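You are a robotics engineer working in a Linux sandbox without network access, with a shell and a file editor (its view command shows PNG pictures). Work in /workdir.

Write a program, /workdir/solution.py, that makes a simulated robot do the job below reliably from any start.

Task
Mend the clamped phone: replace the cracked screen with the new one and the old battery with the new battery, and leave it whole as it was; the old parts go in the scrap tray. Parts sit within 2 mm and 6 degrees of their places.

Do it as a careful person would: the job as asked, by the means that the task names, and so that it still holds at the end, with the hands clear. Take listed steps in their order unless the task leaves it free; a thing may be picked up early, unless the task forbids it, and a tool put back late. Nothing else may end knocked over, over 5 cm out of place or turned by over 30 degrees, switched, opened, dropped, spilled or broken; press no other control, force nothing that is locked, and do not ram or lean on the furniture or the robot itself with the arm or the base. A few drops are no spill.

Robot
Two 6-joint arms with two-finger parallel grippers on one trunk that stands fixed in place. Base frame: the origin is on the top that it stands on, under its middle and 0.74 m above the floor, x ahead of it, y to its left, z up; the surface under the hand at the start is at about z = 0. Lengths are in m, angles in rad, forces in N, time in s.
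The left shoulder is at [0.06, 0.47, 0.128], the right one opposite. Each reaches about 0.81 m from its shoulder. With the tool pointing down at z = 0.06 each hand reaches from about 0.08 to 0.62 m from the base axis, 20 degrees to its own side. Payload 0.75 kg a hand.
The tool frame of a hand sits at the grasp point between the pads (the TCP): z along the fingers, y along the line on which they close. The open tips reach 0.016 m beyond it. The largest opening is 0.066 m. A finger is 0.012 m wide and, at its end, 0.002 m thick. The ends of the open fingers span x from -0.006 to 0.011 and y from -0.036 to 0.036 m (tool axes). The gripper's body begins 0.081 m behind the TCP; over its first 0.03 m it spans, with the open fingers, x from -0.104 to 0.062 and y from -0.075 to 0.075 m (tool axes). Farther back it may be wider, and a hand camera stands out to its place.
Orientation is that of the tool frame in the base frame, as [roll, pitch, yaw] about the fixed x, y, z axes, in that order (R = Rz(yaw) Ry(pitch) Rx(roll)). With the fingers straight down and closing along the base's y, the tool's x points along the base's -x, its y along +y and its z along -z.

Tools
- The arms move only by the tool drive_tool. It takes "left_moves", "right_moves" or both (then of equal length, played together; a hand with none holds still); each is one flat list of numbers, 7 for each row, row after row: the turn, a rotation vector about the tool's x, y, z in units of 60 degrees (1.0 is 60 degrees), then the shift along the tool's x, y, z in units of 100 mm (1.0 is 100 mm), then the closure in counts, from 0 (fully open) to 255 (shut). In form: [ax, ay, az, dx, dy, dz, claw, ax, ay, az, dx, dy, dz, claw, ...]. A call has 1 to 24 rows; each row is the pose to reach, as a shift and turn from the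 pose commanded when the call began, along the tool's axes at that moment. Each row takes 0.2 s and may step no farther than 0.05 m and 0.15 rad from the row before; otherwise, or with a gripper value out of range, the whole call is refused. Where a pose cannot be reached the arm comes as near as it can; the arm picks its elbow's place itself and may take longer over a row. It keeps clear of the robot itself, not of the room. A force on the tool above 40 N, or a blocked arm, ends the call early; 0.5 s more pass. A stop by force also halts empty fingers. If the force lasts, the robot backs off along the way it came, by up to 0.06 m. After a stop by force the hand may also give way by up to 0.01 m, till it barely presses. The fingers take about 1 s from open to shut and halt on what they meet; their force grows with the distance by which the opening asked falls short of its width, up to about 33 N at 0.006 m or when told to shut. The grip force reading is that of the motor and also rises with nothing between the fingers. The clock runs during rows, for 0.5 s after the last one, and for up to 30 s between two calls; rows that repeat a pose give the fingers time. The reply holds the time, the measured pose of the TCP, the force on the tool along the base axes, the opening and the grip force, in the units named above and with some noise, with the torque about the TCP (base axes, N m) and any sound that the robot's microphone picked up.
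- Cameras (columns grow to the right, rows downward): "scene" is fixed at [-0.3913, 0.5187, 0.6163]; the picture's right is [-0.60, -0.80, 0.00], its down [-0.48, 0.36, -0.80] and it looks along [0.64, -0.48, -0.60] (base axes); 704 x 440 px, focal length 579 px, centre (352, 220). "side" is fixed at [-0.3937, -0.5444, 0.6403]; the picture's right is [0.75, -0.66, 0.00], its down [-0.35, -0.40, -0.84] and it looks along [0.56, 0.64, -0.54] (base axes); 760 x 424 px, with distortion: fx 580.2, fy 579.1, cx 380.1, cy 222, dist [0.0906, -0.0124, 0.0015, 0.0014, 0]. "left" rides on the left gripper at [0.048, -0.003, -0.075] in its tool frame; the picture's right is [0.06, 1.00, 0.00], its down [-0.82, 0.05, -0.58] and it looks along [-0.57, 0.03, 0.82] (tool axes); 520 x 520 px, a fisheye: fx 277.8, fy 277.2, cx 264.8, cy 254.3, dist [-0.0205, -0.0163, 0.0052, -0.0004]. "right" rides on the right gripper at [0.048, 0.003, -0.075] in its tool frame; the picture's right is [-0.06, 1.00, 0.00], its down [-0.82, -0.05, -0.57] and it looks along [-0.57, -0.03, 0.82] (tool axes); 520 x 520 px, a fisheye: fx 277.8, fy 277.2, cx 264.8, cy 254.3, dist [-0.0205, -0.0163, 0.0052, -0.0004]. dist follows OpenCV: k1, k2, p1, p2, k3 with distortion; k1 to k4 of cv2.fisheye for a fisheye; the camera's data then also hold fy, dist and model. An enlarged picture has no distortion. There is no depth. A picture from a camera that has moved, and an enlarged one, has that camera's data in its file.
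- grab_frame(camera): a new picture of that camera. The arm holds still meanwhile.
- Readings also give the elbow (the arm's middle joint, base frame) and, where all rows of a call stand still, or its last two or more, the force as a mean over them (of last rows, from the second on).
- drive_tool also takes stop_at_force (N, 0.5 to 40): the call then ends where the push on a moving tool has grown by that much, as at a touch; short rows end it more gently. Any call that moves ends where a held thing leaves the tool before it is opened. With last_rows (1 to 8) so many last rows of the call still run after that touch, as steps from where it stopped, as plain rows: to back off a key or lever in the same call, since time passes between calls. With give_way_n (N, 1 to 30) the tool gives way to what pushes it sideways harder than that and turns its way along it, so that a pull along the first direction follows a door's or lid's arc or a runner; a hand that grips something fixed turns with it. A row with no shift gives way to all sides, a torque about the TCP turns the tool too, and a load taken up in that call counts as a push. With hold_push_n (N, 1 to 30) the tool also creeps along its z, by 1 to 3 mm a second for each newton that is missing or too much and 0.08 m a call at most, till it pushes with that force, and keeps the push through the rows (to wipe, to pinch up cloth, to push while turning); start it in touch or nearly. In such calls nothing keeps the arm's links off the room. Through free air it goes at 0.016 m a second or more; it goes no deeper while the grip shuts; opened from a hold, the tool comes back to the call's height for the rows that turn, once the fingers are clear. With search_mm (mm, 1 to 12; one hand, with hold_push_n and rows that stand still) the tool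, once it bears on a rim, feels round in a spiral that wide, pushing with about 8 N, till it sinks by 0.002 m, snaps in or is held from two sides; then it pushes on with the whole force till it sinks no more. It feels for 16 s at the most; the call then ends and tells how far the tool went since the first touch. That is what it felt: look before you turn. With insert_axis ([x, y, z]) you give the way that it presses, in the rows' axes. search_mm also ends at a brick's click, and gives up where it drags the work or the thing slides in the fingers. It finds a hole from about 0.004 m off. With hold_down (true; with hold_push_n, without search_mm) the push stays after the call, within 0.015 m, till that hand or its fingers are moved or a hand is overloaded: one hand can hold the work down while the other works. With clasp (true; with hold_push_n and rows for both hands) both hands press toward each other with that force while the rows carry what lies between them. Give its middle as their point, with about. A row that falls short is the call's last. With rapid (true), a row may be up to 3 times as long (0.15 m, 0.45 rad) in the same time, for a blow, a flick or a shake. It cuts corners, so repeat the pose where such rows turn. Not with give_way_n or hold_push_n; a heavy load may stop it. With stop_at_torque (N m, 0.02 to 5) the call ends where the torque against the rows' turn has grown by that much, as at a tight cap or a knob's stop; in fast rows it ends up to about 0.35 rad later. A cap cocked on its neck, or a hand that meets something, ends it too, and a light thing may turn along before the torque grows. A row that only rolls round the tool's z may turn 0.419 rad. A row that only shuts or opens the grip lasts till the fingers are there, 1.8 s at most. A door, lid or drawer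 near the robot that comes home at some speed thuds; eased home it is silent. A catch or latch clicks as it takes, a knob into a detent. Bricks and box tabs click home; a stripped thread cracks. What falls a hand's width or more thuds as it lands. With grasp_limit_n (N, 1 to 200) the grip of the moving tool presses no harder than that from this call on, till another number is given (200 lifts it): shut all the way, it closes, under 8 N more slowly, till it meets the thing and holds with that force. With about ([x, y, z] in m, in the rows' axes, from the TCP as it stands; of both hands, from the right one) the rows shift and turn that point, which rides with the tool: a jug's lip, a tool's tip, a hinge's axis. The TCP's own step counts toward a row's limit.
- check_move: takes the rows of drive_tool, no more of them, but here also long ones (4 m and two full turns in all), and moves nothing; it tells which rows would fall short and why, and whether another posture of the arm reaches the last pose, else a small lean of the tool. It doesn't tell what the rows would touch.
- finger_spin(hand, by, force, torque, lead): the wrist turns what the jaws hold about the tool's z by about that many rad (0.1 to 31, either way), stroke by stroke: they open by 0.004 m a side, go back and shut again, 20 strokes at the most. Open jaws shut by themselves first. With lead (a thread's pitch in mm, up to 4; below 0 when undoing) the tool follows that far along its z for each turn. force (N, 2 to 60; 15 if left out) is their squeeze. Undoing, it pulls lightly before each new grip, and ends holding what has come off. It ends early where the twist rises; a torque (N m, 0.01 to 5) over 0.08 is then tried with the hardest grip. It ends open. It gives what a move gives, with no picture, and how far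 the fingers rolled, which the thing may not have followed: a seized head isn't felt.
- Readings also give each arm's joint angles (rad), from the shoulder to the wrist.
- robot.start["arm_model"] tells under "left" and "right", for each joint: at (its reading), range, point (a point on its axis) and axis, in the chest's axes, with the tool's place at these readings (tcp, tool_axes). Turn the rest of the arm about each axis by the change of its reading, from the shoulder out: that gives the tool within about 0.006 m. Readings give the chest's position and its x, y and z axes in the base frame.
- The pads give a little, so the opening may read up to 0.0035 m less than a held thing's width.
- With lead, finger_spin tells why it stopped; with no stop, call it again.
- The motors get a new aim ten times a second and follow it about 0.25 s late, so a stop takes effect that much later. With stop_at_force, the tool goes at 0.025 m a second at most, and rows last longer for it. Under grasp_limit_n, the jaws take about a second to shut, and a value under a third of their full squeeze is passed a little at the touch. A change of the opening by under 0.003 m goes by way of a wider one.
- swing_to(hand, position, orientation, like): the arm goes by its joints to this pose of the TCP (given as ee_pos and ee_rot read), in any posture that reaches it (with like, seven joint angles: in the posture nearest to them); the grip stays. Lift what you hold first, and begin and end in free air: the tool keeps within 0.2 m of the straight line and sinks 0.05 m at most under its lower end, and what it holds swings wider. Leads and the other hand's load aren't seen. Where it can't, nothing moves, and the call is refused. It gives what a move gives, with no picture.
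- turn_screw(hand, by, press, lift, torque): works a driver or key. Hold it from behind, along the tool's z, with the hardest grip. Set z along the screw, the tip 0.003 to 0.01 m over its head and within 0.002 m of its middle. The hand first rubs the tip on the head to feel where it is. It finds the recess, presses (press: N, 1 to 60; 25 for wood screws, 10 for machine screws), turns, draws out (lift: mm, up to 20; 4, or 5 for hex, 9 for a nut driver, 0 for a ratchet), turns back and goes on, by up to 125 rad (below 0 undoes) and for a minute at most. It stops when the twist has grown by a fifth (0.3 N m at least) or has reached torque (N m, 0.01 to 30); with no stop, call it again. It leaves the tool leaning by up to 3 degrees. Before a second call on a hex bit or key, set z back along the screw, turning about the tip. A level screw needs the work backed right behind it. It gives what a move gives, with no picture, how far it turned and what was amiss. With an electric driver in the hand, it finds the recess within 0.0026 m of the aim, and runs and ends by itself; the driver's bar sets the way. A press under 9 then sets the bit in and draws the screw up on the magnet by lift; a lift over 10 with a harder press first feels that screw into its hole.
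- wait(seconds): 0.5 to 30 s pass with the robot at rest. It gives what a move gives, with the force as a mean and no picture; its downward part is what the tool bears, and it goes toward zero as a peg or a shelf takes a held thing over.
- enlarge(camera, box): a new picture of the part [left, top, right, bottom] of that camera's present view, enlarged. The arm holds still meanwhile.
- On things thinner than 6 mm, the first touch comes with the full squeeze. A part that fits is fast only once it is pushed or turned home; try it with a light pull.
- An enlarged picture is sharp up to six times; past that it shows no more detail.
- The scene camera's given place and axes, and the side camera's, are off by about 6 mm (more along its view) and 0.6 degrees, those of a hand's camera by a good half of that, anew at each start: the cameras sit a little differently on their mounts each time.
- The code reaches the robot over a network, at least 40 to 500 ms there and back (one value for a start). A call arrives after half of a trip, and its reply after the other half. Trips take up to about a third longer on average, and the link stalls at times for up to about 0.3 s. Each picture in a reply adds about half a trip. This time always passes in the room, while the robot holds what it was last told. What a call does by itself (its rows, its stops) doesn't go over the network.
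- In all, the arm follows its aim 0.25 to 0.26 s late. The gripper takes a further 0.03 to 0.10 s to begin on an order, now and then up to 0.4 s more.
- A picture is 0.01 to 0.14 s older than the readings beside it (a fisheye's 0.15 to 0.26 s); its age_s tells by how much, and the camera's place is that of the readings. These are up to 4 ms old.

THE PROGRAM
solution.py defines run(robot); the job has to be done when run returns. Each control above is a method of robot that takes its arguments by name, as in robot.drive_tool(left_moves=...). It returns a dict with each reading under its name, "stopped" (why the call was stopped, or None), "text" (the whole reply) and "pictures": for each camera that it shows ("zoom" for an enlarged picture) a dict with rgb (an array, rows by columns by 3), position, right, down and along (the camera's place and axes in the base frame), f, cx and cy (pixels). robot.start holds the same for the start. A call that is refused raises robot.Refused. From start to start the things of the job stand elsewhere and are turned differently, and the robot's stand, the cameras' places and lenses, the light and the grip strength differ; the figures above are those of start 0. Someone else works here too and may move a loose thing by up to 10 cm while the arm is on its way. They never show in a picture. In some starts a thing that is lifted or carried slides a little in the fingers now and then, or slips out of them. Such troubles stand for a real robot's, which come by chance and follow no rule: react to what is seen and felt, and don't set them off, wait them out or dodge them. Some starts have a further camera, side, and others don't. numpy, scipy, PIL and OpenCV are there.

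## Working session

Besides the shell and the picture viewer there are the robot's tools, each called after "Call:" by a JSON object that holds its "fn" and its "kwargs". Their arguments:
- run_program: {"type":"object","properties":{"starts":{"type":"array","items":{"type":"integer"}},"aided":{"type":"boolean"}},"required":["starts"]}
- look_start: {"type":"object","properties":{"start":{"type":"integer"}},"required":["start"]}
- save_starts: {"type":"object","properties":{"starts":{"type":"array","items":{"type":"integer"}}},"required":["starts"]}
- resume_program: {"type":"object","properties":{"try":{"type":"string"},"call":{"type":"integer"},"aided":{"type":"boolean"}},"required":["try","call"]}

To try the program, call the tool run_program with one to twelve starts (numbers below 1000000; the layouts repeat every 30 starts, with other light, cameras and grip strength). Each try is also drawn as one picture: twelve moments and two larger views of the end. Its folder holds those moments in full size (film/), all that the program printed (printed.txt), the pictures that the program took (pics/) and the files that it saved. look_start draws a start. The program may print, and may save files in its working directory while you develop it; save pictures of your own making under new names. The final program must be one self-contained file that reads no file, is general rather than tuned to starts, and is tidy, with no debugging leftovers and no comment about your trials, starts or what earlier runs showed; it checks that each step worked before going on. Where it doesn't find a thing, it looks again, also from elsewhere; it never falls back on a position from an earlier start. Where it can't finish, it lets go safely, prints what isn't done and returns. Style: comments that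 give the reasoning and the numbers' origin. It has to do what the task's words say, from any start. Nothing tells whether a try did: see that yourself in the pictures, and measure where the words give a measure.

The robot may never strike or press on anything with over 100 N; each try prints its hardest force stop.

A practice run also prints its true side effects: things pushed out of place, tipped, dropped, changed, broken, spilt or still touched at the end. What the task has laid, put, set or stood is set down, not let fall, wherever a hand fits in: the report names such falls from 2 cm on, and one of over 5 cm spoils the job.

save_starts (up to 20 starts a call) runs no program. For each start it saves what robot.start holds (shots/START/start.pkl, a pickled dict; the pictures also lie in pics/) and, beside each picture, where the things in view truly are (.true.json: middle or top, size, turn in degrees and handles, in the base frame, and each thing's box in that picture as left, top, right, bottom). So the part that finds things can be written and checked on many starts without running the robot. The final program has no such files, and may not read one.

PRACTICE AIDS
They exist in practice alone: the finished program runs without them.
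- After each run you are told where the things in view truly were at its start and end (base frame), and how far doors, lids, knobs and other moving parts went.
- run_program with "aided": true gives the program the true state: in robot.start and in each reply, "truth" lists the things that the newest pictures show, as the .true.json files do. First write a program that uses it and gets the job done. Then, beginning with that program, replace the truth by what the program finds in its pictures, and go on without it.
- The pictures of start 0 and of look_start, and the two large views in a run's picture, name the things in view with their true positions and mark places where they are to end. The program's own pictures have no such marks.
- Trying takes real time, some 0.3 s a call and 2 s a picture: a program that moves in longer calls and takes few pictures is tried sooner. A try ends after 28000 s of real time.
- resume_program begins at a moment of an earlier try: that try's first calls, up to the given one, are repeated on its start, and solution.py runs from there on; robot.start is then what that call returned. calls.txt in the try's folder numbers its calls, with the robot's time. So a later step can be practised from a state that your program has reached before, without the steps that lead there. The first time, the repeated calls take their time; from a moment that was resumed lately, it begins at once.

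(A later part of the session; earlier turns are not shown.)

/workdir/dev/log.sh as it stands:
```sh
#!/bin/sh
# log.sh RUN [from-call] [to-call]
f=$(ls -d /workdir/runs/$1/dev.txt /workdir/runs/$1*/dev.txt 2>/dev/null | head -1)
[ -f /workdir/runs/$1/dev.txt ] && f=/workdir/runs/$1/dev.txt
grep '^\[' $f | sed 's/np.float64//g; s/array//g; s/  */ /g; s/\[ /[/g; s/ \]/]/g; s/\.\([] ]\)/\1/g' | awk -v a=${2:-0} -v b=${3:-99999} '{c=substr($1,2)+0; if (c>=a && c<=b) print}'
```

```bash
cd /workdir; dev/log.sh 050_start47 270 540 | cut -c1-200 | grep -v 'follow clamp\|errors' | awk '/TROUBLE/{print; n=0; next} {print}' | sed -n 1,75p; dev/log.sh 050_start47 | grep -B14 -A12 'out of the arm' | cut -c1-200
```

```text
[272 366.9] follow new battery 0.94 moved [-0.79 0.45 -0.69] [-1.3 -0.1 0.8] in clamp [0.62 -11.26 25.64] [-1.7 -0.3 0.9]
[272 366.9] off_seat 2.13
[272 366.9] off_seat 2.13
[272 366.9] !!!! TROUBLE the new battery lies 2.1 mm off its place
[274 369.6] open right 66.0 -> 65.9 0.0
[276 371.8] open left 66.0 -> 65.9 0.0
[276 371.8] ==== STEP 6 put in the new battery
[276 371.8] off_seat 2.13
[276 371.8] grasp new battery left square at [0 0] width 34.0 rise 0.0 depth 4.0
[277 373.4] glide left [197 54 51] j6 -0.27 [-0.73 0.72 0.31] [-0.2 -0.1 0.2]
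[278 374.6] open left 40 -> 39.8 0.0
[281 375.7] follow new battery 0.95 moved [0 0.01 0.01] [-0.2 -0.4 -0] in clamp [0.62 -11.25 25.65] [-1.9 -0.6 0.9]
[281 375.7] grasp new battery left square at [0 0] width 34.0 rise 0.0 depth 4.0
[282 377.8] glide left [197 54 34] j6 -0.26 [0.57 1 -0.59] [-0.1 -0.2 -0]
[285 378.9] follow new battery 0.95 moved [-0 0.01 0.02] [0 -0.4 -0] in clamp [0.62 -11.24 25.67] [-1.9 -1 0.9]
[287 382.5] settle left 2 [0.39 0.64 -0.48] [-0.1 -0 0.2]
[290 383.6] follow new battery 0.93 moved [0.01 -0.01 -0.03] [-0.1 0.1 -0] in clamp [0.63 -11.25 25.64] [-1.9 -0.9 0.8]
[291 385.8] touch left 1 [-0.35 0.72 -0.17] [-0.1 -0.2 0.2]
[294 386.9] follow new battery 0.92 moved [0.02 0.02 -0.02] [-0.1 -0.1 0.1] in clamp [0.66 -11.23 25.62] [-2 -1.1 0.9]
[295 388.5] open left 0 -> 32.9 28.6
[296 391.5] glide left [197 54 45] j6 -0.26 [0.78 -0.44 -0.12] [-0 0.1 0.1]
[299 392.6] follow new battery 0.95 moved [-0.1 0.07 0.59] [0.8 -0.5 0.4] in clamp [0.88 -10.08 49.69] [0.8 -0.5 1.1]
[299 392.6] hold [-0.1 0.35 4.45] [0.8 -0.5 0.4]
[300 394.8] glide left [196 54 42] j6 -0.29 [-0.11 -0.85 -0.02] [-0.1 0.1 0.1]
[303 395.9] follow new battery 0.93 moved [0.12 -0.08 0.23] [0.5 -0.3 0.2] in clamp [-1 -11.07 46.29] [0.6 -0.4 0.2]
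[303 395.9] hold [0.02 0.27 4.68] [1.3 -0.8 0.6]
[304 397.9] settle left 1 [0.52 -0.67 -0.03] [-0 -0.1 0]
[307 399.0] follow new battery 0.87 moved [-0.15 0.06 -0.34] [-0.4 0.2 -0.3] in clamp [-0.55 -10.7 30.95] [-0.6 0.3 -0.2]
[307 399.0] hold [-0.13 0.34 4.34] [0.9 -0.6 0.3]
[312 407.6] settle left 5 [-0.29 0.28 -0.46] [-0.1 0 0]
[316 409.7] follow new battery 0.81 moved [-0.03 0.06 -0.2] [-0.4 0 -0.1] in clamp [0.07 -10.98 28.58] [-0.4 -0 -0.1]
[316 409.7] hold [-0.16 0.41 4.14] [0.5 -0.6 0.2]
[318 413.4] push 3 tip [0.38 -11.67 21.17] [[-0.3, 2.1, 4.2] 32.9
[319 415.0] open left 40 -> 40.0 0.1
[320 417.3] glide left [194 53 50] j6 -0.29 [-0.74 0.87 0.24] [-0.2 -0.2 0.2]
[324 419.4] follow new battery 0.93 moved [-0.13 0.05 -0.63] [-0.8 0.2 0] in clamp [0.14 -11.17 24.68] [-0.8 0.2 0]
[324 419.4] off_seat 0.91
[324 419.4] ==== STEP 7 put back the bracket
[324 419.4] grasp bracket left square at [0 0] width 29.6 rise 0.0 depth 3.9
[325 422.5] glide left [111 101 42] j6 -0.08 [-2.22 0.32 1.25] [0.1 -0.1 -0.3]
[326 423.7] open left 35.6 -> 35.7 0.1
[329 424.7] follow bracket 0.99 moved [-0.02 -0.01 -0.09] [0.7 -0.2 0] in clamp [-85.67 35.09 3.49] [2 -0.2 0.2]
[329 424.7] grasp bracket left square at [0 0] width 29.6 rise 0.0 depth 3.8
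[330 427.5] glide left [111 100 11] j6 -0.08 [-0.6 1.29 -0.77] [0 -0.2 0.1]
[334 429.7] follow bracket 0.98 moved [0.67 0.08 0.25] [-0.4 0 0.2] in clamp [-84.99 35.17 3.76] [1.7 -0.2 0.4]
[335 431.6] settle left 1 [-0.61 -0.06 0.25] [0 -0.2 0.1]
[338 432.7] follow bracket 0.96 moved [0.05 -0.04 0.03] [-0.5 0 0.1] in clamp [-84.95 35.12 3.78] [1.1 -0.2 0.4]
[341 438.1] touch left 3 [0.1 -0.23 -0.85] [0.2 0 -0.2]
[345 440.3] follow bracket 0.99 moved [-0.11 0.01 0.11] [-0.3 0.1 0] in clamp [-85.06 35.13 3.89] [0.9 -0.1 0.4]
[348 445.6] touch left 3 [-0.35 0.05 -0.94] [0 0.1 0.3]
[351 446.7] follow bracket 0.97 moved [0.19 -0.21 0.01] [-0.1 -0 -0.1] in clamp [-84.87 34.93 3.9] [0.7 -0.1 0.3]
[352 448.2] open left 0 -> 29.0 28.6
[353 452.9] glide left [111 100 46] j6 -0.08 [-0.85 0.07 1.67] [-0 0.2 0.2]
[357 455.0] follow bracket 0.95 moved [-0.01 0.17 0.5] [-1.4 -0.1 0] in clamp [-85.01 34.3 48.26] [-1.2 -0.1 0.4]
[357 455.0] hold [-0.01 0.51 3.47] [-1.6 -0 0]
[358 457.6] glide left [196 100 43] j6 -0.29 [0.49 0.68 1.63] [-0.2 0 -0.1]
[362 459.8] follow bracket 0.96 moved [0.03 -0.04 0.02] [1.3 -0.1 0] in clamp [1.94 36.21 43.91] [1.4 -0.5 0]
[362 459.8] hold [0.02 0.47 3.49] [-0.4 -0.1 0.1]
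[363 462.1] settle left 1 [-0.26 0.29 -0.01] [0.1 0 0.1]
[366 463.2] follow bracket 0.98 moved [-0 0.13 0.23] [0.5 0 0.1] in clamp [0.23 34.8 31.97] [0.5 0 -0.1]
[366 463.2] hold [0.02 0.6 3.72] [0.1 -0.1 0.2]
[367 465.3] settle left 1 [-0.32 0.03 -0.09] [0.2 -0.1 -0.3]
[370 466.4] follow bracket 0.98 moved [0.01 0.09 0.17] [0.2 -0.1 0] in clamp [-0.03 34.75 29.06] [0.1 0.1 0.3]
[370 466.4] hold [0.03 0.69 3.88] [0.3 -0.1 0.2]
[371 468.4] HEARD snap
[372 470.0] push 3 tip [0.27 34.66 23.59] [-12 [-1.3, 3.0, 5.2] 29.0
[373 472.0] open left 35.6 -> 36.3 0.0
[374 474.2] glide left [197 99 50] j6 -0.32 [0.13 -0.45 0.71] [0 -0 0.1]
[377 475.3] follow bracket 1.00 moved [-0.25 -0.34 -0.78] [0.8 -0.2 0.2] in clamp [0.06 35.02 26.69] [0.9 -0.1 0.2]
[377 475.3] off_seat 0.17
[377 475.3] ==== STEP 8 put back the coil plate
[377 475.3] grasp coil plate left square at [0 0] width 42.6 rise 0.0 depth 4.0
[378 478.6] glide left [100 163 42] j6 -0.08 [0.77 0.23 2.38] [0.1 -0 -0.2]
[379 479.8] open left 48.6 -> 48.1 0.0
[383 481.9] follow coil plate 0.98 moved [0.08 -0.14 0.69] [0.1 0.1 -0.1] in clamp [-96.2 97.01 3.35] [0.6 0.1 0.2]
[417 519.8] settle left 4 [-0.02 0.13 -0.71] [0 0 0]
[420 520.8] follow clamp 0.94 moved [0.1 -0.02 0.07] [-0 0 -0] 
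[420 520.8] follow coil plate 0.86 moved [-0 -0 0.01] [0 -0 0] in clamp [0.02 -11.11 29.55] [0.1 -0.1 0]
[420 520.8] hold [0.01 0.24 3.55] [0.3 0 -0.1]
[422 524.5] HEARD snap
[422 524.5] push 3 tip [0.15 -11.25 23.41] [[-1.1, 2.1, 3.1] 41.8
[423 525.7] open left 48.6 -> 49.1 0.1
[424 528.0] glide left [195 55 50] j6 -0.27 [-0.62 0.57 0.99] [-0.2 -0.1 0.1]
[428 530.2] follow clamp 0.94 moved [-0.21 0.1 -0.12] [0.2 0.1 -0] 
[428 530.2] follow coil plate 0.89 moved [-0.18 0.15 0.05] [-0.1 0.1 0.1] in clamp [-0.03 -10.84 27.02] [-0.1 -0.1 0.1]
[428 530.2] off_seat 0.26
[428 530.2] errors [([-24., 7., -26., 67., 12., 33]), ([-5., -16., 25., 18., -34., -41])] shortfall [[[0.0, -1.3, -0.2, 0.4, 0.9, 0.0], [-0.7, -0.7, -0.4, 0.0, -0.1, -0.2]], [[0.7, 0.3, -0.4, -0.6, -0
[428 530.2] ==== STEP 9 put on the new screen
[428 530.2] grasp new screen left UPRIGHT at [1 30] width 59.1 rise 14.7 depth 3.9
[428 530.2] !!!! TROUBLE a place is out of the arm's reach
[430 533.3] open right 66.0 -> 65.9 0.0
[432 535.3] open left 66.0 -> 66.0 0.1
[432 535.3] ==== STEP 9 put on the new screen
[433 537.5] glide left [256 76 80] j6 -0.27 [-0.03 0.49 0.36] [-0.1 -0.2 -0.1]
[434 541.3] glide left [252 73 80] j6 0.84 [0.15 -0.65 0.74] [0.3 -0.1 0]
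[435 544.3] glide left [420 97 110] j6 0.84 [-1.93 0.57 0.62] [0 0 -0.1]
[438 547.7] glide left [390 147 140] j6 0.81 [-0.27 -1.21 0.71] [0.1 -0.1 -0.1]
[441 550.9] glide left [415 86 140] j6 0.86 [-1.3 1.4 -0.17] [-0.1 0.2 -0.1]
[444 553.1] search new screen 0.00 None [0.016, 0.235, 0.005]
[444 553.1] search new screen 0.00 None [0.016, 0.235, 0.005]
[444 553.1] search new screen 0.00 None [0.016, 0.235, 0.005]
[444 553.1] search new screen 0.20 (([493.3, 220.4, 6.2]), (-139.8), (1.5)) [0.016, 0.235, 0.005]
```

Call:
{"fn": "run_program", "kwargs": {"starts": [49,50,51,52,53,54,56,58,60], "aided": true}}

```text
start 49: the program ran to its end; ended at 680 s after 530 calls; force stops 0; side effects: none; picture: runs/051_start49/film.png
truly, at the start (base frame, m): new battery middle [0.349, 0.343, 0.014], turned -62.0 degrees; new screen middle [0.136, 0.241, 0.003], turned -96.0 degrees; cracked screen middle [0.243, 0.06, 0.027], turned -90.0 degrees; scrap top [0.268, -0.185, 0.004], turned -90.0 degrees; parts board middle [0.312, 0.324, 0.006], turned -62.0 degrees; earpiece middle [0.275, 0.57, 0.007], turned -90.0 degrees; leaflet middle [0.572, 0.19, 0.133], turned -88.0 degrees; key mat middle [0.211, 0.575, 0.015], turned -90.0 degrees; scrap tray middle [0.268, -0.185, 0.012], turned -90.0 degrees; front shell middle [0.336, 0.615, 0.011], turned -90.0 degrees; parts board middle [0.273, 0.615, 0.006], turned -90.0 degrees; display window middle [0.275, 0.655, 0.013], turned -90.0 degrees; parts board middle [0.383, 0.06, 0.006], turned -90.0 degrees; small display middle [0.211, 0.66, 0.014], turned -90.0 degrees
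truly, at the end (base frame, m): new battery middle [0.243, 0.056, 0.023], turned -90.0 degrees; new screen middle [0.243, 0.06, 0.027], turned -90.0 degrees; cracked screen middle [0.247, -0.183, 0.007], turned -90.0 degrees; old battery middle [0.298, -0.177, 0.006], turned -89.0 degrees; scrap top [0.268, -0.185, 0.004], turned -90.0 degrees; parts board middle [0.312, 0.324, 0.006], turned -62.0 degrees; scrap tray middle [0.268, -0.185, 0.012], turned -90.0 degrees; key mat middle [0.211, 0.575, 0.015], turned -90.0 degrees; front shell middle [0.336, 0.615, 0.011], turned -90.0 degrees; parts board middle [0.273, 0.615, 0.006], turned -90.0 degrees; leaflet middle [0.572, 0.19, 0.133], turned -88.0 degrees; parts board middle [0.383, 0.06, 0.006], turned -90.0 degrees; display window middle [0.275, 0.655, 0.013], turned -90.0 degrees; small display middle [0.211, 0.66, 0.014], turned -90.0 degrees
219 STOPPED stopped in row 8 (right hand): the held thing left the tool; the commanded pose is now the measured one
Trying again: the old battery has left the fingers.
271 STOPPED stopped in row 10 (left hand): the held thing left the tool; the commanded pose is now the measured one
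Trying again: the new battery has left the fingers.
The phone is mended.
530 END cpu 48

start 50: the program ran to its end; ended at 863 s after 628 calls; force stops 0; side effects: none; picture: runs/051_start50/film.png
truly, at the start (base frame, m): new battery middle [0.26, 0.268, 0.014], turned -83.0 degrees; new screen middle [0.115, 0.145, 0.006], turned -94.0 degrees; cracked screen middle [0.293, 0.06, 0.027], turned -90.0 degrees; scrap top [0.318, -0.185, 0.004], turned -90.0 degrees; scrap tray middle [0.318, -0.185, 0.012], turned -90.0 degrees; parts board middle [0.433, 0.06, 0.006], turned -90.0 degrees; parts board middle [0.218, 0.265, 0.006], turned -83.0 degrees; leaflet middle [0.614, 0.095, 0.133], turned -88.0 degrees; earpiece middle [0.325, 0.57, 0.007], turned -90.0 degrees; key mat middle [0.261, 0.575, 0.015], turned -90.0 degrees; front shell middle [0.386, 0.615, 0.011], turned -90.0 degrees; parts board middle [0.323, 0.615, 0.006], turned -90.0 degrees; display window middle [0.325, 0.655, 0.013], turned -90.0 degrees; small display middle [0.261, 0.66, 0.014], turned -90.0 degrees
truly, at the end (base frame, m): new battery middle [0.293, 0.055, 0.023], turned -90.0 degrees; new screen middle [0.293, 0.06, 0.027], turned -90.0 degrees; cracked screen middle [0.296, -0.198, 0.007], turned -90.0 degrees; old battery middle [0.355, -0.181, 0.006], turned -90.0 degrees; scrap top [0.319, -0.183, 0.004], turned -90.0 degrees; parts board middle [0.218, 0.265, 0.006], turned -83.0 degrees; scrap tray middle [0.319, -0.183, 0.012], turned -90.0 degrees; key mat middle [0.261, 0.575, 0.015], turned -90.0 degrees; parts board middle [0.323, 0.615, 0.006], turned -90.0 degrees; front shell middle [0.386, 0.615, 0.011], turned -90.0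 degrees; parts board middle [0.433, 0.06, 0.006], turned -90.0 degrees; small display middle [0.261, 0.66, 0.014], turned -90.0 degrees; leaflet middle [0.614, 0.095, 0.133], turned -88.0 degrees
Trying again: the cracked screen is not inside the tray.
Trying again: the cracked screen is not inside the tray.
Trying again: the scrap tray is not where it was.
The phone is mended.
628 END cpu 63

start 51: the program ran to its end; ended at 715 s after 437 calls; force stops 0; side effects: none; picture: runs/051_start51/film.png
truly, at the start (base frame, m): new battery middle [0.328, 0.254, 0.014], turned -111.0 degrees; new screen middle [0.119, -0.052, 0.003], turned -110.0 degrees; cracked screen middle [0.243, 0.01, 0.027], turned -90.0 degrees; scrap top [0.268, -0.235, 0.004], turned -90.0 degrees; parts board middle [0.383, 0.01, 0.006], turned -90.0 degrees; scrap tray middle [0.268, -0.235, 0.012], turned -90.0 degrees; parts board middle [0.29, 0.27, 0.006], turned -111.0 degrees; leaflet middle [0.564, -0.081, 0.133], turned -91.0 degrees
truly, at the end (base frame, m): new battery middle [0.243, 0.005, 0.023], turned -90.0 degrees; connector bracket middle [0.243, 0.045, 0.025], turned -90.0 degrees; new screen middle [0.243, 0.01, 0.027], turned -90.0 degrees; cracked screen middle [0.247, -0.234, 0.007], turned -90.0 degrees; old battery middle [0.302, -0.227, 0.006], turned -90.0 degrees; scrap top [0.268, -0.235, 0.004], turned -90.0 degrees; parts board middle [0.29, 0.27, 0.006], turned -111.0 degrees; scrap tray middle [0.268, -0.235, 0.012], turned -90.0 degrees; key mat middle [0.211, 0.525, 0.015], turned -90.0 degrees; front shell middle [0.336, 0.565, 0.011], turned -90.0 degrees; parts board middle [0.273, 0.565, 0.006], turned -90.0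 degrees; display window middle [0.275, 0.605, 0.013], turned -90.0 degrees; leaflet middle [0.564, -0.081, 0.133], turned -91.0 degrees; parts board middle [0.383, 0.01, 0.006], turned -90.0 degrees
The phone is mended.
437 END cpu 30

start 52: the program ran to its end; ended at 621 s after 465 calls; force stops 0; side effects: none; picture: runs/051_start52/film.png
truly, at the start (base frame, m): new battery middle [0.341, 0.202, 0.014], turned -89.0 degrees; new screen middle [0.207, 0.121, 0.006], turned -13.0 degrees; cracked screen middle [0.293, -0.04, 0.027], turned -90.0 degrees; scrap top [0.318, -0.285, 0.004], turned -90.0 degrees; parts board middle [0.299, 0.202, 0.006], turned -89.0 degrees; scrap tray middle [0.318, -0.285, 0.012], turned -90.0 degrees; parts board middle [0.433, -0.04, 0.006], turned -90.0 degrees; leaflet middle [0.614, 0.076, 0.133], turned -87.0 degrees; earpiece middle [0.325, 0.47, 0.007], turned -90.0 degrees; key mat middle [0.261, 0.475, 0.015], turned -90.0 degrees; front shell middle [0.386, 0.515, 0.011], turned -90.0 degrees
truly, at the end (base frame, m): new battery middle [0.293, -0.044, 0.023], turned -90.0 degrees; new screen middle [0.293, -0.04, 0.027], turned -90.0 degrees; cracked screen middle [0.298, -0.285, 0.007], turned -90.0 degrees; old battery middle [0.354, -0.278, 0.006], turned -90.0 degrees; scrap top [0.318, -0.285, 0.004], turned -90.0 degrees; scrap tray middle [0.318, -0.285, 0.012], turned -90.0 degrees; key mat middle [0.261, 0.475, 0.015], turned -90.0 degrees; parts board middle [0.299, 0.202, 0.006], turned -89.0 degrees; parts board middle [0.323, 0.515, 0.006], turned -90.0 degrees; front shell middle [0.386, 0.515, 0.011], turned -90.0 degrees; display window middle [0.325, 0.555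, 0.013], turned -90.0 degrees; small display middle [0.261, 0.56, 0.014], turned -90.0 degrees; parts board middle [0.433, -0.04, 0.006], turned -90.0 degrees; back shell middle [0.293, 0.72, 0.018], turned -90.0 degrees; leaflet middle [0.614, 0.076, 0.133], turned -87.0 degrees
The phone is mended.
465 END cpu 32

start 53: the program ran to its end; ended at 778 s after 464 calls; force stops 0; side effects: none; picture: runs/051_start53/film.png
truly, at the start (base frame, m): new battery middle [0.267, 0.297, 0.014], turned -93.0 degrees; new screen middle [0.103, 0.197, 0.006], turned -163.0 degrees; cracked screen middle [0.243, 0.06, 0.027], turned -90.0 degrees; scrap top [0.268, -0.185, 0.004], turned -90.0 degrees; parts board middle [0.383, 0.06, 0.006], turned -90.0 degrees; scrap tray middle [0.268, -0.185, 0.012], turned -90.0 degrees; parts board middle [0.225, 0.301, 0.006], turned -93.0 degrees; leaflet middle [0.559, 0.112, 0.133], turned -90.0 degrees
truly, at the end (base frame, m): new battery middle [0.243, 0.055, 0.023], turned -90.0 degrees; new screen middle [0.243, 0.06, 0.027], turned -90.0 degrees; cracked screen middle [0.247, -0.186, 0.007], turned -90.0 degrees; old battery middle [0.305, -0.179, 0.006], turned -90.0 degrees; scrap top [0.268, -0.185, 0.004], turned -90.0 degrees; parts board middle [0.225, 0.301, 0.006], turned -93.0 degrees; scrap tray middle [0.268, -0.185, 0.012], turned -90.0 degrees; key mat middle [0.211, 0.575, 0.015], turned -90.0 degrees; front shell middle [0.336, 0.615, 0.011], turned -90.0 degrees; parts board middle [0.273, 0.615, 0.006], turned -90.0 degrees; parts board middle [0.383, 0.06, 0.006], turned -90.0 degrees; display window middle [0.275, 0.655, 0.013], turned -90.0 degrees; leaflet middle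 [0.559, 0.112, 0.133], turned -90.0 degrees; small display middle [0.211, 0.66, 0.014], turned -90.0 degrees
The phone is mended.
464 END cpu 32

start 54: the program ran to its end; ended at 800 s after 484 calls; force stops 0; side effects: none; picture: runs/051_start54/film.png
truly, at the start (base frame, m): new battery middle [0.238, 0.257, 0.014], turned -76.0 degrees; new screen middle [0.141, -0.014, 0.006], turned 7.0 degrees; cracked screen middle [0.243, 0.01, 0.027], turned -90.0 degrees; scrap top [0.268, -0.235, 0.004], turned -90.0 degrees; parts board middle [0.383, 0.01, 0.006], turned -90.0 degrees; scrap tray middle [0.268, -0.235, 0.012], turned -90.0 degrees; leaflet middle [0.565, -0.03, 0.133], turned -86.0 degrees; parts board middle [0.196, 0.248, 0.006], turned -76.0 degrees; earpiece middle [0.275, 0.52, 0.007], turned -90.0 degrees; key mat middle [0.211, 0.525, 0.015], turned -90.0 degrees; front shell middle [0.336, 0.565, 0.011], turned -90.0 degrees; parts board middle [0.273, 0.565, 0.006], turned -90.0 degrees
truly, at the end (base frame, m): new battery middle [0.243, 0.005, 0.023], turned -90.0 degrees; new screen middle [0.243, 0.01, 0.027], turned -90.0 degrees; cracked screen middle [0.248, -0.233, 0.007], turned -90.0 degrees; old battery middle [0.304, -0.226, 0.006], turned -90.0 degrees; scrap top [0.268, -0.235, 0.004], turned -90.0 degrees; scrap tray middle [0.268, -0.235, 0.012], turned -90.0 degrees; parts board middle [0.196, 0.248, 0.006], turned -76.0 degrees; key mat middle [0.211, 0.525, 0.015], turned -90.0 degrees; front shell middle [0.336, 0.565, 0.011], turned -90.0 degrees; parts board middle [0.273, 0.565, 0.006], turned -90.0 degrees; parts board middle [0.383, 0.01, 0.006], turned -90.0 degrees; leaflet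 middle [0.565, -0.03, 0.133], turned -86.0 degrees
The phone is mended.
484 END cpu 33

start 56: the program ran to its end; ended at 601 s after 457 calls; force stops 0; side effects: none; picture: runs/051_start56/film.png
truly, at the start (base frame, m): new battery middle [0.373, 0.238, 0.014], turned -86.0 degrees; new screen middle [0.197, 0.156, 0.005], turned -140.0 degrees; cracked screen middle [0.293, -0.04, 0.027], turned -90.0 degrees; scrap top [0.318, -0.285, 0.004], turned -90.0 degrees; parts board middle [0.433, -0.04, 0.006], turned -90.0 degrees; scrap tray middle [0.318, -0.285, 0.012], turned -90.0 degrees; parts board middle [0.331, 0.236, 0.006], turned -86.0 degrees; leaflet middle [0.61, -0.06, 0.133], turned -93.0 degrees; earpiece middle [0.325, 0.47, 0.007], turned -90.0 degrees; key mat middle [0.261, 0.475, 0.015], turned -90.0 degrees
truly, at the end (base frame, m): new battery middle [0.293, -0.045, 0.023], turned -90.0 degrees; new screen middle [0.293, -0.04, 0.027], turned -90.0 degrees; cracked screen middle [0.297, -0.284, 0.007], turned -90.0 degrees; old battery middle [0.353, -0.279, 0.006], turned -90.0 degrees; scrap top [0.318, -0.285, 0.004], turned -90.0 degrees; scrap tray middle [0.318, -0.285, 0.012], turned -90.0 degrees; parts board middle [0.331, 0.236, 0.006], turned -86.0 degrees; key mat middle [0.261, 0.475, 0.015], turned -90.0 degrees; parts board middle [0.323, 0.515, 0.006], turned -90.0 degrees; front shell middle [0.386, 0.515, 0.011], turned -90.0 degrees; small display middle [0.261, 0.56, 0.014], turned -90.0 degrees; parts board middle [0.433, -0.04, 0.006], turned -90.0 degrees; back shell middle [0.293, 0.72, 0.018], turned -90.0 degrees; leaflet middle [0.61, -0.06, 0.133], turned -93.0 degrees
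The phone is mended.
457 END cpu 32

start 58: the program ran to its end; ended at 676 s after 498 calls; force stops 0; side effects: none; picture: runs/051_start58/film.png
truly, at the start (base frame, m): new battery middle [0.39, 0.23, 0.014], turned -87.0 degrees; new screen middle [0.105, 0.065, 0.003], turned -99.0 degrees; cracked screen middle [0.293, -0.04, 0.027], turned -90.0 degrees; scrap top [0.318, -0.285, 0.004], turned -90.0 degrees; scrap tray middle [0.318, -0.285, 0.012], turned -90.0 degrees; parts board middle [0.348, 0.229, 0.006], turned -87.0 degrees; parts board middle [0.433, -0.04, 0.006], turned -90.0 degrees; leaflet middle [0.613, 0.0, 0.133], turned -94.0 degrees; earpiece middle [0.325, 0.47, 0.007], turned -90.0 degrees; key mat middle [0.261, 0.475, 0.015], turned -90.0 degrees; front shell middle [0.386, 0.515, 0.011], turned -90.0 degrees; parts board middle [0.323, 0.515, 0.006], turned -90.0 degrees
truly, at the end (base frame, m): new battery middle [0.293, -0.044, 0.023], turned -90.0 degrees; new screen middle [0.293, -0.04, 0.027], turned -90.0 degrees; cracked screen middle [0.298, -0.284, 0.007], turned -90.0 degrees; old battery middle [0.353, -0.278, 0.006], turned -90.0 degrees; scrap top [0.318, -0.285, 0.004], turned -90.0 degrees; scrap tray middle [0.318, -0.285, 0.012], turned -90.0 degrees; key mat middle [0.261, 0.475, 0.015], turned -90.0 degrees; parts board middle [0.348, 0.229, 0.006], turned -87.0 degrees; parts board middle [0.323, 0.515, 0.006], turned -90.0 degrees; front shell middle [0.386, 0.515, 0.011], turned -90.0 degrees; display window middle [0.325, 0.555, 0.013], turned -90.0 degrees; small display middle [0.261, 0.56, 0.014], turned -90.0 degrees; parts board middle [0.433, -0.04, 0.006],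 turned -90.0 degrees; back shell middle [0.293, 0.72, 0.018], turned -90.0 degrees
Trying again: the new screen is not where it was.
The phone is mended.
498 END cpu 46

start 60: the program ran to its end; ended at 832 s after 537 calls; force stops 0; side effects: none; picture: runs/051_start60/film.png
truly, at the start (base frame, m): new battery middle [0.226, 0.227, 0.014], turned -90.0 degrees; new screen middle [0.051, 0.234, 0.006], turned -9.0 degrees; cracked screen middle [0.243, 0.01, 0.027], turned -90.0 degrees; scrap top [0.268, -0.235, 0.004], turned -90.0 degrees; parts board middle [0.383, 0.01, 0.006], turned -90.0 degrees; scrap tray middle [0.268, -0.235, 0.012], turned -90.0 degrees; leaflet middle [0.57, -0.003, 0.133], turned -92.0 degrees; parts board middle [0.184, 0.229, 0.006], turned -90.0 degrees; earpiece middle [0.275, 0.52, 0.007], turned -90.0 degrees; key mat middle [0.211, 0.525, 0.015], turned -90.0 degrees
truly, at the end (base frame, m): new battery middle [0.243, 0.005, 0.023], turned -90.0 degrees; new screen middle [0.243, 0.01, 0.027], turned -90.0 degrees; cracked screen middle [0.249, -0.235, 0.007], turned -90.0 degrees; old battery middle [0.303, -0.23, 0.006], turned -90.0 degrees; scrap top [0.268, -0.235, 0.004], turned -90.0 degrees; scrap tray middle [0.268, -0.235, 0.012], turned -90.0 degrees; parts board middle [0.184, 0.229, 0.006], turned -90.0 degrees; key mat middle [0.211, 0.525, 0.015], turned -90.0 degrees; front shell middle [0.336, 0.565, 0.011], turned -90.0 degrees; parts board middle [0.273, 0.565, 0.006], turned -90.0 degrees; display window middle [0.275, 0.605, 0.013], turned -90.0 degrees; small display middle [0.211, 0.61, 0.014], turned -90.0 degrees; parts board middle [0.383, 0.01, 0.006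], turned -90.0 degrees
Trying again: the old battery is not where it was.
The phone is mended.
537 END cpu 45
```

```bash
cd /workdir; dev/log.sh 050_start47 0 70 | grep 'search' | cut -c1-200; dev/log.sh 050_start47 428 500 | grep 'search\|JOINT\|grasp' | cut -c1-200; echo; dev/log.sh 051_start50 0 260 | cut -c1-200 | grep -v 'follow clamp\|errors\|settle\|open\|glide'
```

```text
[12 12.8] search clamp 1.00 (([201.2, 48.8, -12.2]), (3.1), (4.2)) None
[16 22.0] search clamp 1.00 (([196.4, 67.7, -0.6]), (1.8), (2.3)) None
[19 25.7] search clamp 0.98 (([196.9, 70.8, 0.7]), (1.8), (2.3)) None
[23 36.5] search clamp 1.00 (([203 , 57.9, -6.2]), (3.0), (4.3)) None
[26 40.9] search scrap tray 1.00 (([220.2, -180.1, 20.3]), (0.1), (0.2)) [0.218, -0.185, 0.012]
[30 49.0] search new battery 1.00 (([186.3, 290.2, 12.9]), (-1.1), (1.2)) [0.183, 0.292, 0.014]
[33 52.9] search new screen 0.79 (([534.8, 97.5, 3.1]), (-13.3), (14.3)) [0.016, 0.235, 0.005]
[428 530.2] grasp new screen left UPRIGHT at [1 30] width 59.1 rise 14.7 depth 3.9
[444 553.1] search new screen 0.00 None [0.016, 0.235, 0.005]
[444 553.1] search new screen 0.00 None [0.016, 0.235, 0.005]
[444 553.1] search new screen 0.00 None [0.016, 0.235, 0.005]
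[444 553.1] search new screen 0.20 (([493.3, 220.4, 6.2]), (-139.8), (1.5)) [0.016, 0.235, 0.005]
[444 553.1] search new screen 0.22 (([494.8, 225.2, 14.1]), (-150.0), (2.1)) [0.016, 0.235, 0.005]
[444 553.1] search new screen 0.16 (([486.1, 224.7, 27.9]), (-154.0), (0.4)) [0.016, 0.235, 0.005]
[444 553.1] search new screen 0.00 None [0.016, 0.235, 0.005]
[444 553.1] search new screen 0.00 None [0.016, 0.235, 0.005]
[444 553.1] search new screen 0.00 None [0.016, 0.235, 0.005]
[444 553.1] JOINT new screen 0.17 (([500.2, 222.3, 10.9]), (-141.3), (14.3)) [[0.016, 0.235, 0.005], -106.0, 3]
[447 567.9] search new screen 0.80 (([531.6, 97.6, 3.2]), (-13.7), (8.8)) [0.016, 0.235, 0.005]
[456 580.2] search new screen 0.24 (([511.6, 67 , 10.2]), (-176.6), (0.3)) [0.016, 0.235, 0.005]
[456 580.2] search new screen 0.24 (([509.6, 68.4, 13.7]), (-179.1), (2.3)) [0.016, 0.235, 0.005]
[456 580.2] search new screen 0.24 (([499.3, 72.1, 29.3]), (-179.2), (1.3)) [0.016, 0.235, 0.005]
[456 580.2] search new screen 0.00 None [0.016, 0.235, 0.005]
[456 580.2] search new screen 0.00 None [0.016, 0.235, 0.005]
[456 580.2] search new screen 0.00 None [0.016, 0.235, 0.005]
[456 580.2] search new screen 0.60 (([511.2, 133.2, 11.6]), (-19.3), (8.9)) [0.016, 0.235, 0.005]
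[456 580.2] search new screen 0.26 (([533.3, 126.5, 13.6]), (1.8), (4.5)) [0.016, 0.235, 0.005]
[456 580.2] search new screen 0.20 (([485 , 224.9, 25.5]), (-139.8), (2.3)) [0.016, 0.235, 0.005]
[456 580.2] JOINT new screen 0.28 (([508.7, 135.3, 17.7]), (-24.7), (10.4)) [[0.016, 0.235, 0.005], -106.0, 3]
[459 595.2] search new screen 0.16 (([60.4, 240.9, 10.5]), (23.7), (0.5)) [0.016, 0.235, 0.005]
[463 602.6] search new screen 0.51 (([511 , 27.4, 8.5]), (149.3), (1.4)) [0.016, 0.235, 0.005]
[466 609.3] search new screen 0.92 (([20.6, 241.9, 6.3]), (-15.9), (3.1)) [0.016, 0.235, 0.005]
[475 619.9] search new screen 0.96 (([20.1, 241.8, 7.5]), (-15.6), (3.5)) [0.016, 0.235, 0.005]
[475 619.9] JOINT new screen 0.95 (([20.1, 240.5, 9.8]), (-15.9), (4.5)) [[0.016, 0.235, 0.005], -106.0, 3]
[475 619.9] grasp new screen left square at [0 0] width 59.6 rise 0.0 depth 4.2
[482 632.9] grasp new screen left square at [0 0] width 59.6 rise 0.0 depth 4.2

[0 0.0] ==== STEP 0 find the phone, the tray and the spares
[4 2.8] fingers right True [48.6 5.7 -92.8]
[7 5.4] fingers left True [41.4 -3 -94.3]
[11 11.6] search clamp 0.98 (([286.6, 69.6, 4.5]), (-179.7), (1.7)) None
[16 22.1] search clamp 1.00 (([290 , 62.6, 3.2]), (2.9), (1.9)) None
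[20 27.1] search clamp 0.80 (([288.3, 68.3, 1.1]), (2.9), (1.7)) None
[24 37.9] search clamp 1.00 (([287.7, 67.3, 1.7]), (0.4), (1.7)) None
[27 42.0] search scrap tray 1.00 (([314.8, -180.3, 23.6]), (-0.3), (0.5)) [0.318, -0.185, 0.012]
[31 50.3] search new battery 1.00 (([262.1, 266.5, 14]), (6.4), (0.6)) [0.26, 0.268, 0.014]
[34 54.3] search new screen 0.00 None [0.115, 0.145, 0.006]
[37 60.2] search new screen 0.78 (([116.9, 152.9, 6.6]), (-4.0), (1.3)) [0.115, 0.145, 0.006]
[37 60.2] ==== STEP 1 scrap the cracked screen
[37 60.2] grasp cracked screen right square at [0 -18] width 59.6 rise 0.0 depth 4.2
[45 78.7] grasp cracked screen right square at [0 -18] width 59.6 rise 0.0 depth 4.2
[57 93.4] touch right 3 [-0.82 0.22 0.74] [-0.1 -0.1 0.1]
[62 99.6] HEARD pop
[66 101.8] follow cracked screen 0.85 moved [-0.05 1.04 0.19] [-0.2 0.5 0.3] in clamp [0.18 -0.84 49.78] [-0.4 0.4 0.2]
[66 101.8] hold [-0.05 0.12 5.1] [-0.4 0.4 0.3]
[69 107.9] follow scrap tray 0.58 moved [12.2 -2.49 -8.03] [-0.6 -0 -0.2] in clamp [36.62 -247.52 15.6] [-0.1 -0 -0.1]
[74 112.5] follow cracked screen 0.91 moved [0.31 1.14 -0.58] [-0.2 0.2 -0.1] in clamp [14.69 -247.8 44.55] [-0.4 0.1 -0.3]
[74 112.5] hold [0.24 1.26 4.51] [-0.6 0.6 0.2]
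[78 120.4] touch right 3 [-0.97 -1.21 -13.68] [0.5 -0.7 -0.2]
[83 126.5] follow cracked screen 0.92 moved [-1.13 -0.91 2.49] [-0.8 1 -0] in clamp [15.43 -247.69 16.72] [-0.2 0.5 0.1]
[83 126.5] !!!! TROUBLE the cracked screen is not inside the tray
[87 130.9] ==== STEP 1 scrap the cracked screen
[87 130.9] grasp cracked screen right square at [0 0] width 59.6 rise 0.0 depth 4.2
[92 135.7] follow cracked screen 0.93 moved [-1.21 -0.26 -1.21] [-0.1 -0 0] in clamp [14.21 -247.95 15.52] [-0.3 0.5 0.1]
[92 135.7] grasp cracked screen right square at [0 0] width 59.6 rise 0.0 depth 4.2
[97 141.1] follow cracked screen 0.92 moved [0.82 0.77 -0.78] [0.1 0.2 -0] in clamp [15.03 -247.19 14.73] [-0.2 0.7 0.1]
[100 144.5] follow cracked screen 0.93 moved [-0.03 0.14 -0.49] [0.1 0.1 -0] in clamp [14.99 -247.05 14.24] [-0.1 0.8 0]
[103 149.7] touch right 3 [-0.23 -1.1 -0.08] [0.3 -0 0.1]
[105 150.8] follow cracked screen 0.92 moved [0.11 0.13 0.03] [-0.1 0 0] in clamp [15.11 -246.92 14.27] [-0.2 0.8 0.1]
[109 157.9] follow cracked screen 0.91 moved [0.27 0.09 -0.01] [0.1 -0 0.1] in clamp [16.52 -246.67 48.39] [0.1 0.2 0.1]
[109 157.9] hold [0.27 -0.02 4.14] [-0 0.3 0.1]
[112 161.4] follow scrap tray 0.52 moved [-1.45 -0.47 0.13] [-0 0.3 -0.1] in clamp [35.17 -247.99 15.73] [-0.1 0.3 -0.2]
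[115 164.8] follow cracked screen 0.85 moved [0 -0.06 -0.03] [0 0 0] in clamp [13.28 -248.51 46.6] [-0 0.2 -0.2]
[115 164.8] hold [0.27 -0.08 4.11] [0 0.3 0.1]
[119 172.5] touch right 3 [-1.39 -1.71 -11.95] [0.5 -0.6 -0]
[124 178.8] follow cracked screen 0.93 moved [-1.26 -1.42 3.48] [-0.7 0.2 -0.1] in clamp [14.5 -248.02 15.97] [-0.3 0 -0.2]
[124 178.8] !!!! TROUBLE the cracked screen is not inside the tray
[128 183.2] ==== STEP 1 scrap the cracked screen
[128 183.2] grasp cracked screen right square at [0 0] width 59.6 rise 0.0 depth 4.2
[133 188.2] follow cracked screen 0.93 moved [0.08 0.28 -0.3] [-0.1 0.3 0] in clamp [14.59 -247.75 15.67] [-0.4 0.4 -0.2]
[133 188.2] grasp cracked screen right square at [0 0] width 59.6 rise 0.0 depth 4.2
[137 192.4] follow cracked screen 0.91 moved [0.32 0.42 -0.93] [0.2 0.3 0] in clamp [14.9 -247.33 14.74] [-0.2 0.6 -0.2]
[141 196.9] follow cracked screen 0.92 moved [0.26 0.49 -0.32] [0 0.1 -0] in clamp [15.16 -246.85 14.41] [-0.1 0.7 -0.2]
[142 199.0] touch right 1 [0.13 -0.37 0.08] [0.1 0.1 -0.1]
[145 201.3] follow cracked screen 0.92 moved [0.22 0.27 -0.35] [0 -0.1 -0.1] in clamp [15.37 -246.58 14.06] [-0.1 0.7 -0.3]
[149 207.8] follow cracked screen 0.90 moved [0.26 -0.08 0.07] [0.2 0 -0] in clamp [16.58 -246.86 48.7] [0.1 0.2 -0.2]
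[149 207.8] hold [0.26 -0.45 3.5] [0.1 0.2 -0]
[152 211.3] follow scrap tray 0.53 moved [0.84 -0.17 0.63] [0 -0.2 -0.1] in clamp [36.01 -248.16 16.36] [-0.1 0.2 -0.2]
[155 214.8] follow cracked screen 0.88 moved [0.02 0.01 -0.04] [-0 0 0] in clamp [15.96 -248.05 46.42] [-0 -0 -0.1]
[155 214.8] hold [0.28 -0.44 3.46] [0.1 0.3 -0]
[159 222.4] touch right 3 [-1.38 -1.69 -11.15] [0.7 -0.6 -0.1]
[164 229.1] follow cracked screen 0.92 moved [-1.29 -0.88 3.71] [-0.8 0.4 0] in clamp [15.28 -247.65 15.96] [-0.3 -0.1 -0.1]
[164 229.1] ==== STEP 2 look inside the phone
[171 245.2] ==== STEP 3 take out the coil plate
[178 254.0] grasp coil plate left square at [0 0] width 42.6 rise 0.0 depth 4.0
[186 267.7] grasp coil plate left square at [0 0] width 42.6 rise 0.0 depth 4.0
[198 281.4] touch left 2 [0.4 -0.82 -0.02] [0.1 0.1 -0]
[205 289.6] HEARD pop
[208 290.7] follow coil plate 0.74 moved [0.04 -0.03 0.37] [0.2 0 -0.1] in clamp [-0.21 -10.89 48.23] [0.2 0 -0.1]
[208 290.7] hold [0.04 0.24 3.66] [0.1 -0 -0.1]
[212 295.0] follow coil plate 0.99 moved [-0 0.06 -0.02] [-0.1 -0.1 0.1] in clamp [-96.58 -14.29 45.48] [-0.3 0 0.2]
[212 295.0] hold [0.04 0.3 3.64] [0 -0.1 -0]
[214 300.0] touch left 1 [-0.95 0.36 -0.6] [0 -0.1 -0]
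[220 306.4] follow coil plate 0.91 moved [-0.5 0.17 -0.38] [0.6 0.3 -0.1] in clamp [-96.14 -12.77 3.71] [0.5 0.3 -0]
[220 306.4] ==== STEP 4 take out the bracket
[226 318.5] grasp bracket left square at [0 0] width 29.6 rise 0.0 depth 4.0
[233 331.0] grasp bracket left square at [0 0] width 29.6 rise 0.0 depth 4.0
[246 346.4] touch left 3 [0.5 -0.3 -0.96] [0 0.3 0]
[253 354.1] touch left 3 [-0.79 0.03 -0.5] [0 -0.1 -0]
[258 360.0] HEARD pop
```

```bash
cd /workdir; dev/log.sh 051_start58 | grep -B6 -A14 'TROUBLE' | cut -c1-200 | grep -v 'errors'; dev/log.sh 051_start58 0 60 | grep 'search new' | cut -c1-200; echo;  dev/log.sh 051_start60 | grep -B12 -A24 'TROUBLE' | cut -c1-200 | grep -v errors
```

```text
[406 539.8] glide right [280 -340 180] j6 0.61 [-0.53 0.01 -1.33] [-0 -0.2 0.2]
[407 542.8] glide left [191 209 111] j6 0.50 [0.84 0.75 0.96] [-0.1 0.1 0.2]
[408 545.8] glide left [193 211 111] j6 -0.29 [0.23 0.16 0.28] [0 0.1 0.1]
[409 549.0] glide left [99 74 42] j6 -0.29 [1.07 -0.25 -0.92] [-0.1 -0.2 -0.1]
[410 550.4] open left 65.6 -> 65.6 0.0
[414 552.6] follow new screen 0.02 moved [-8 -1.58 3.44] [-1.1 0.7 -1.6] in clamp [-201.81 98.69 15.11] [-0.9 1.2 -10.3]
[414 552.6] !!!! TROUBLE the new screen is not where it was
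[416 555.0] open right 66.0 -> 65.5 0.0
[418 556.8] open left 66.0 -> 65.6 0.1
[418 556.8] ==== STEP 9 put on the new screen
[419 559.4] glide left [189 66 77] j6 -0.29 [-0.17 1.21 1.62] [-0.1 -0.2 0]
[420 564.3] glide left [185 61 77] j6 1.38 [0.51 -1.84 0.41] [0.5 -0 0.3]
[421 566.5] glide left [126 56 110] j6 1.38 [2.64 0.26 0.89] [-0 0.1 0.1]
[425 570.8] glide left [106 106 140] j6 1.41 [0.8 -0.28 -0.26] [0.2 -0 0.1]
[428 574.6] glide left [156 6 140] j6 1.34 [0.93 1.32 1.09] [-0.2 0 -0.2]
[431 576.8] follow clamp 0.97 moved [1.62 -10.36 2.41] [1.1 -0.3 0.2] 
[431 576.8] search new screen 0.00 None [0.17, 0.101, 0.003]
[431 576.8] search new screen 0.00 None [0.17, 0.101, 0.003]
[431 576.8] search new screen 0.00 None [0.17, 0.101, 0.003]
[431 576.8] search new screen 1.00 (([165 , 80 , 16.6]), (-8.9), (0.2)) [0.17, 0.101, 0.003]
[431 576.8] search new screen 1.00 (([165 , 79.9, 16.6]), (-8.8), (0.1)) [0.17, 0.101, 0.003]
[34 54.0] search new battery 1.00 (([388.4, 214.4, 21.3]), (2.7), (5.0)) [0.39, 0.23, 0.014]
[37 57.9] search new screen 0.00 None [0.105, 0.065, 0.003]
[40 63.3] search new screen 0.65 (([103.7, 56.8, 11.5]), (-5.4), (2.8)) [0.105, 0.065, 0.003]
[44 70.6] search new screen 0.00 None [0.105, 0.065, 0.003]
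[47 78.2] search new screen 1.00 (([95.6, 56 , 11.6]), (-9.6), (0.5)) [0.105, 0.065, 0.003]

[205 334.9] follow clamp 0.97 moved [-0.17 -0.17 0.02] [0 -0 -0.1] 
[206 337.6] touch right 1 [-0.4 -0.69 0.02] [0.1 -0.1 0.1]
[209 338.9] follow clamp 0.97 moved [0.14 0.17 -0.03] [0 -0 -0] 
[210 341.2] open right 0 -> 33.1 30.0
[211 344.6] glide right [245 3 45] j6 -0.45 [-0.91 -0.36 1.85] [0.1 -0 -0.1]
[215 347.1] follow clamp 0.99 moved [-0.12 -0.04 0.02] [0.1 0 0.1] 
[215 347.1] follow old battery 0.91 moved [0.06 -0.29 0.23] [0.2 0 0] in clamp [0.84 -10.58 47.47] [0.1 -0.1 -0.1]
[215 347.1] hold [0.06 -0.42 4.12] [0.1 -0.1 0]
[216 352.5] glide right [310 -285 45] j6 -1.00 [-0.1 0.65 0.37] [-0.1 0 0.2]
[218 353.7] follow scrap tray 0.96 moved [0.43 0.11 -0.04] [-0.2 0.1 -0] in clamp [30.38 -244.24 26.43] [0.1 0.1 -0.2]
[219 356.4] glide right [311 -230 42] j6 -0.87 [1.02 0.78 1.02] [-0 0.1 0.2]
[223 358.9] follow old battery 0.45 moved [0.02 0.05 -2.53] [0.1 0.2 -0.1] in clamp [64.82 -245.08 42.66] [0.2 0.2 -0.5]
[223 358.9] !!!! TROUBLE the old battery is not where it was
[225 364.9] glide right [245 3 42] j6 -0.45 [-0.16 -0.14 -0.85] [0 -0 -0.1]
[226 367.1] glide right [245 3 23] j6 -0.45 [-0.72 -0 -0.5] [0.1 -0.1 -0.1]
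[227 368.5] open right 40 -> 40.0 0.1
[228 370.8] glide right [245 3 50] j6 -0.45 [-0.17 0.51 0.62] [-0.1 0 0]
[229 372.4] open right 66.0 -> 65.6 0.0
[231 375.3] open left 66.0 -> 66.0 0.1
[231 375.3] ==== STEP 5 scrap the old battery
[232 378.7] glide right [262 -168 115] j6 -0.45 [-0.84 0.57 0.33] [-0.1 0.1 0.1]
[233 382.1] glide right [259 -166 115] j6 0.44 [0.43 0.55 -0.39] [0 0.1 -0.4]
[234 385.5] glide right [280 -340 180] j6 0.45 [0.71 0.46 0.82] [0.1 0 -0.1]
[235 390.4] glide left [275 3 110] j6 1.09 [0.45 0.54 -0.82] [0 0.1 0.1]
[238 392.9] follow clamp 0.99 moved [-1.47 -1.84 -0.66] [0.2 0.1 -0.1] 
[239 395.8] glide left [245 53 140] j6 1.11 [-0.14 0.63 -0.29] [-0.1 0 -0.2]
[241 397.1] follow clamp 0.98 moved [0.14 0.99 -1.03] [0 -0.1 0.1] 
[242 400.1] glide left [284 -3 140] j6 1.09 [0.75 -0.8 -0.13] [0.2 -0 -0.1]
[244 401.4] follow clamp 0.98 moved [0.4 -1.04 1.2] [-0 0.1 -0] 
[244 401.4] search old battery 0.39 (([251.2, 49.9, 24.3]), (-11.2), (4.0)) [0.243, 0.006, 0.023]
[244 401.4] search old battery 0.41 (([250 , 43.2, 25.4]), (-10.7), (4.4)) [0.243, 0.006, 0.023]
[244 401.4] search old battery 0.89 (([245.2, 2.3, 28.2]), (0.1), (1.9)) [0.243, 0.006, 0.023]
[244 401.4] JOINT old battery 0.86 (([245.2, 2.8, 26.2]), (0.1), (2.3)) [[0.243, 0.006, 0.023], -90.0, 0]
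[244 401.4] grasp old battery right square at [0 0] width 34.0 rise 0.0 depth 4.0
[245 412.8] glide left [280 340 180] j6 0.50 [-0.85 -0.89 0.04] [0.1 -0 -0.2]
[246 416.2] glide right [263 -170 115] j6 0.45 [0.54 -0.99 0.23] [0 0 0.1]
[247 419.6] glide right [265 -172 115] j6 -0.42 [0.08 -0.22 -0.27] [0.1 0 0.2]
```

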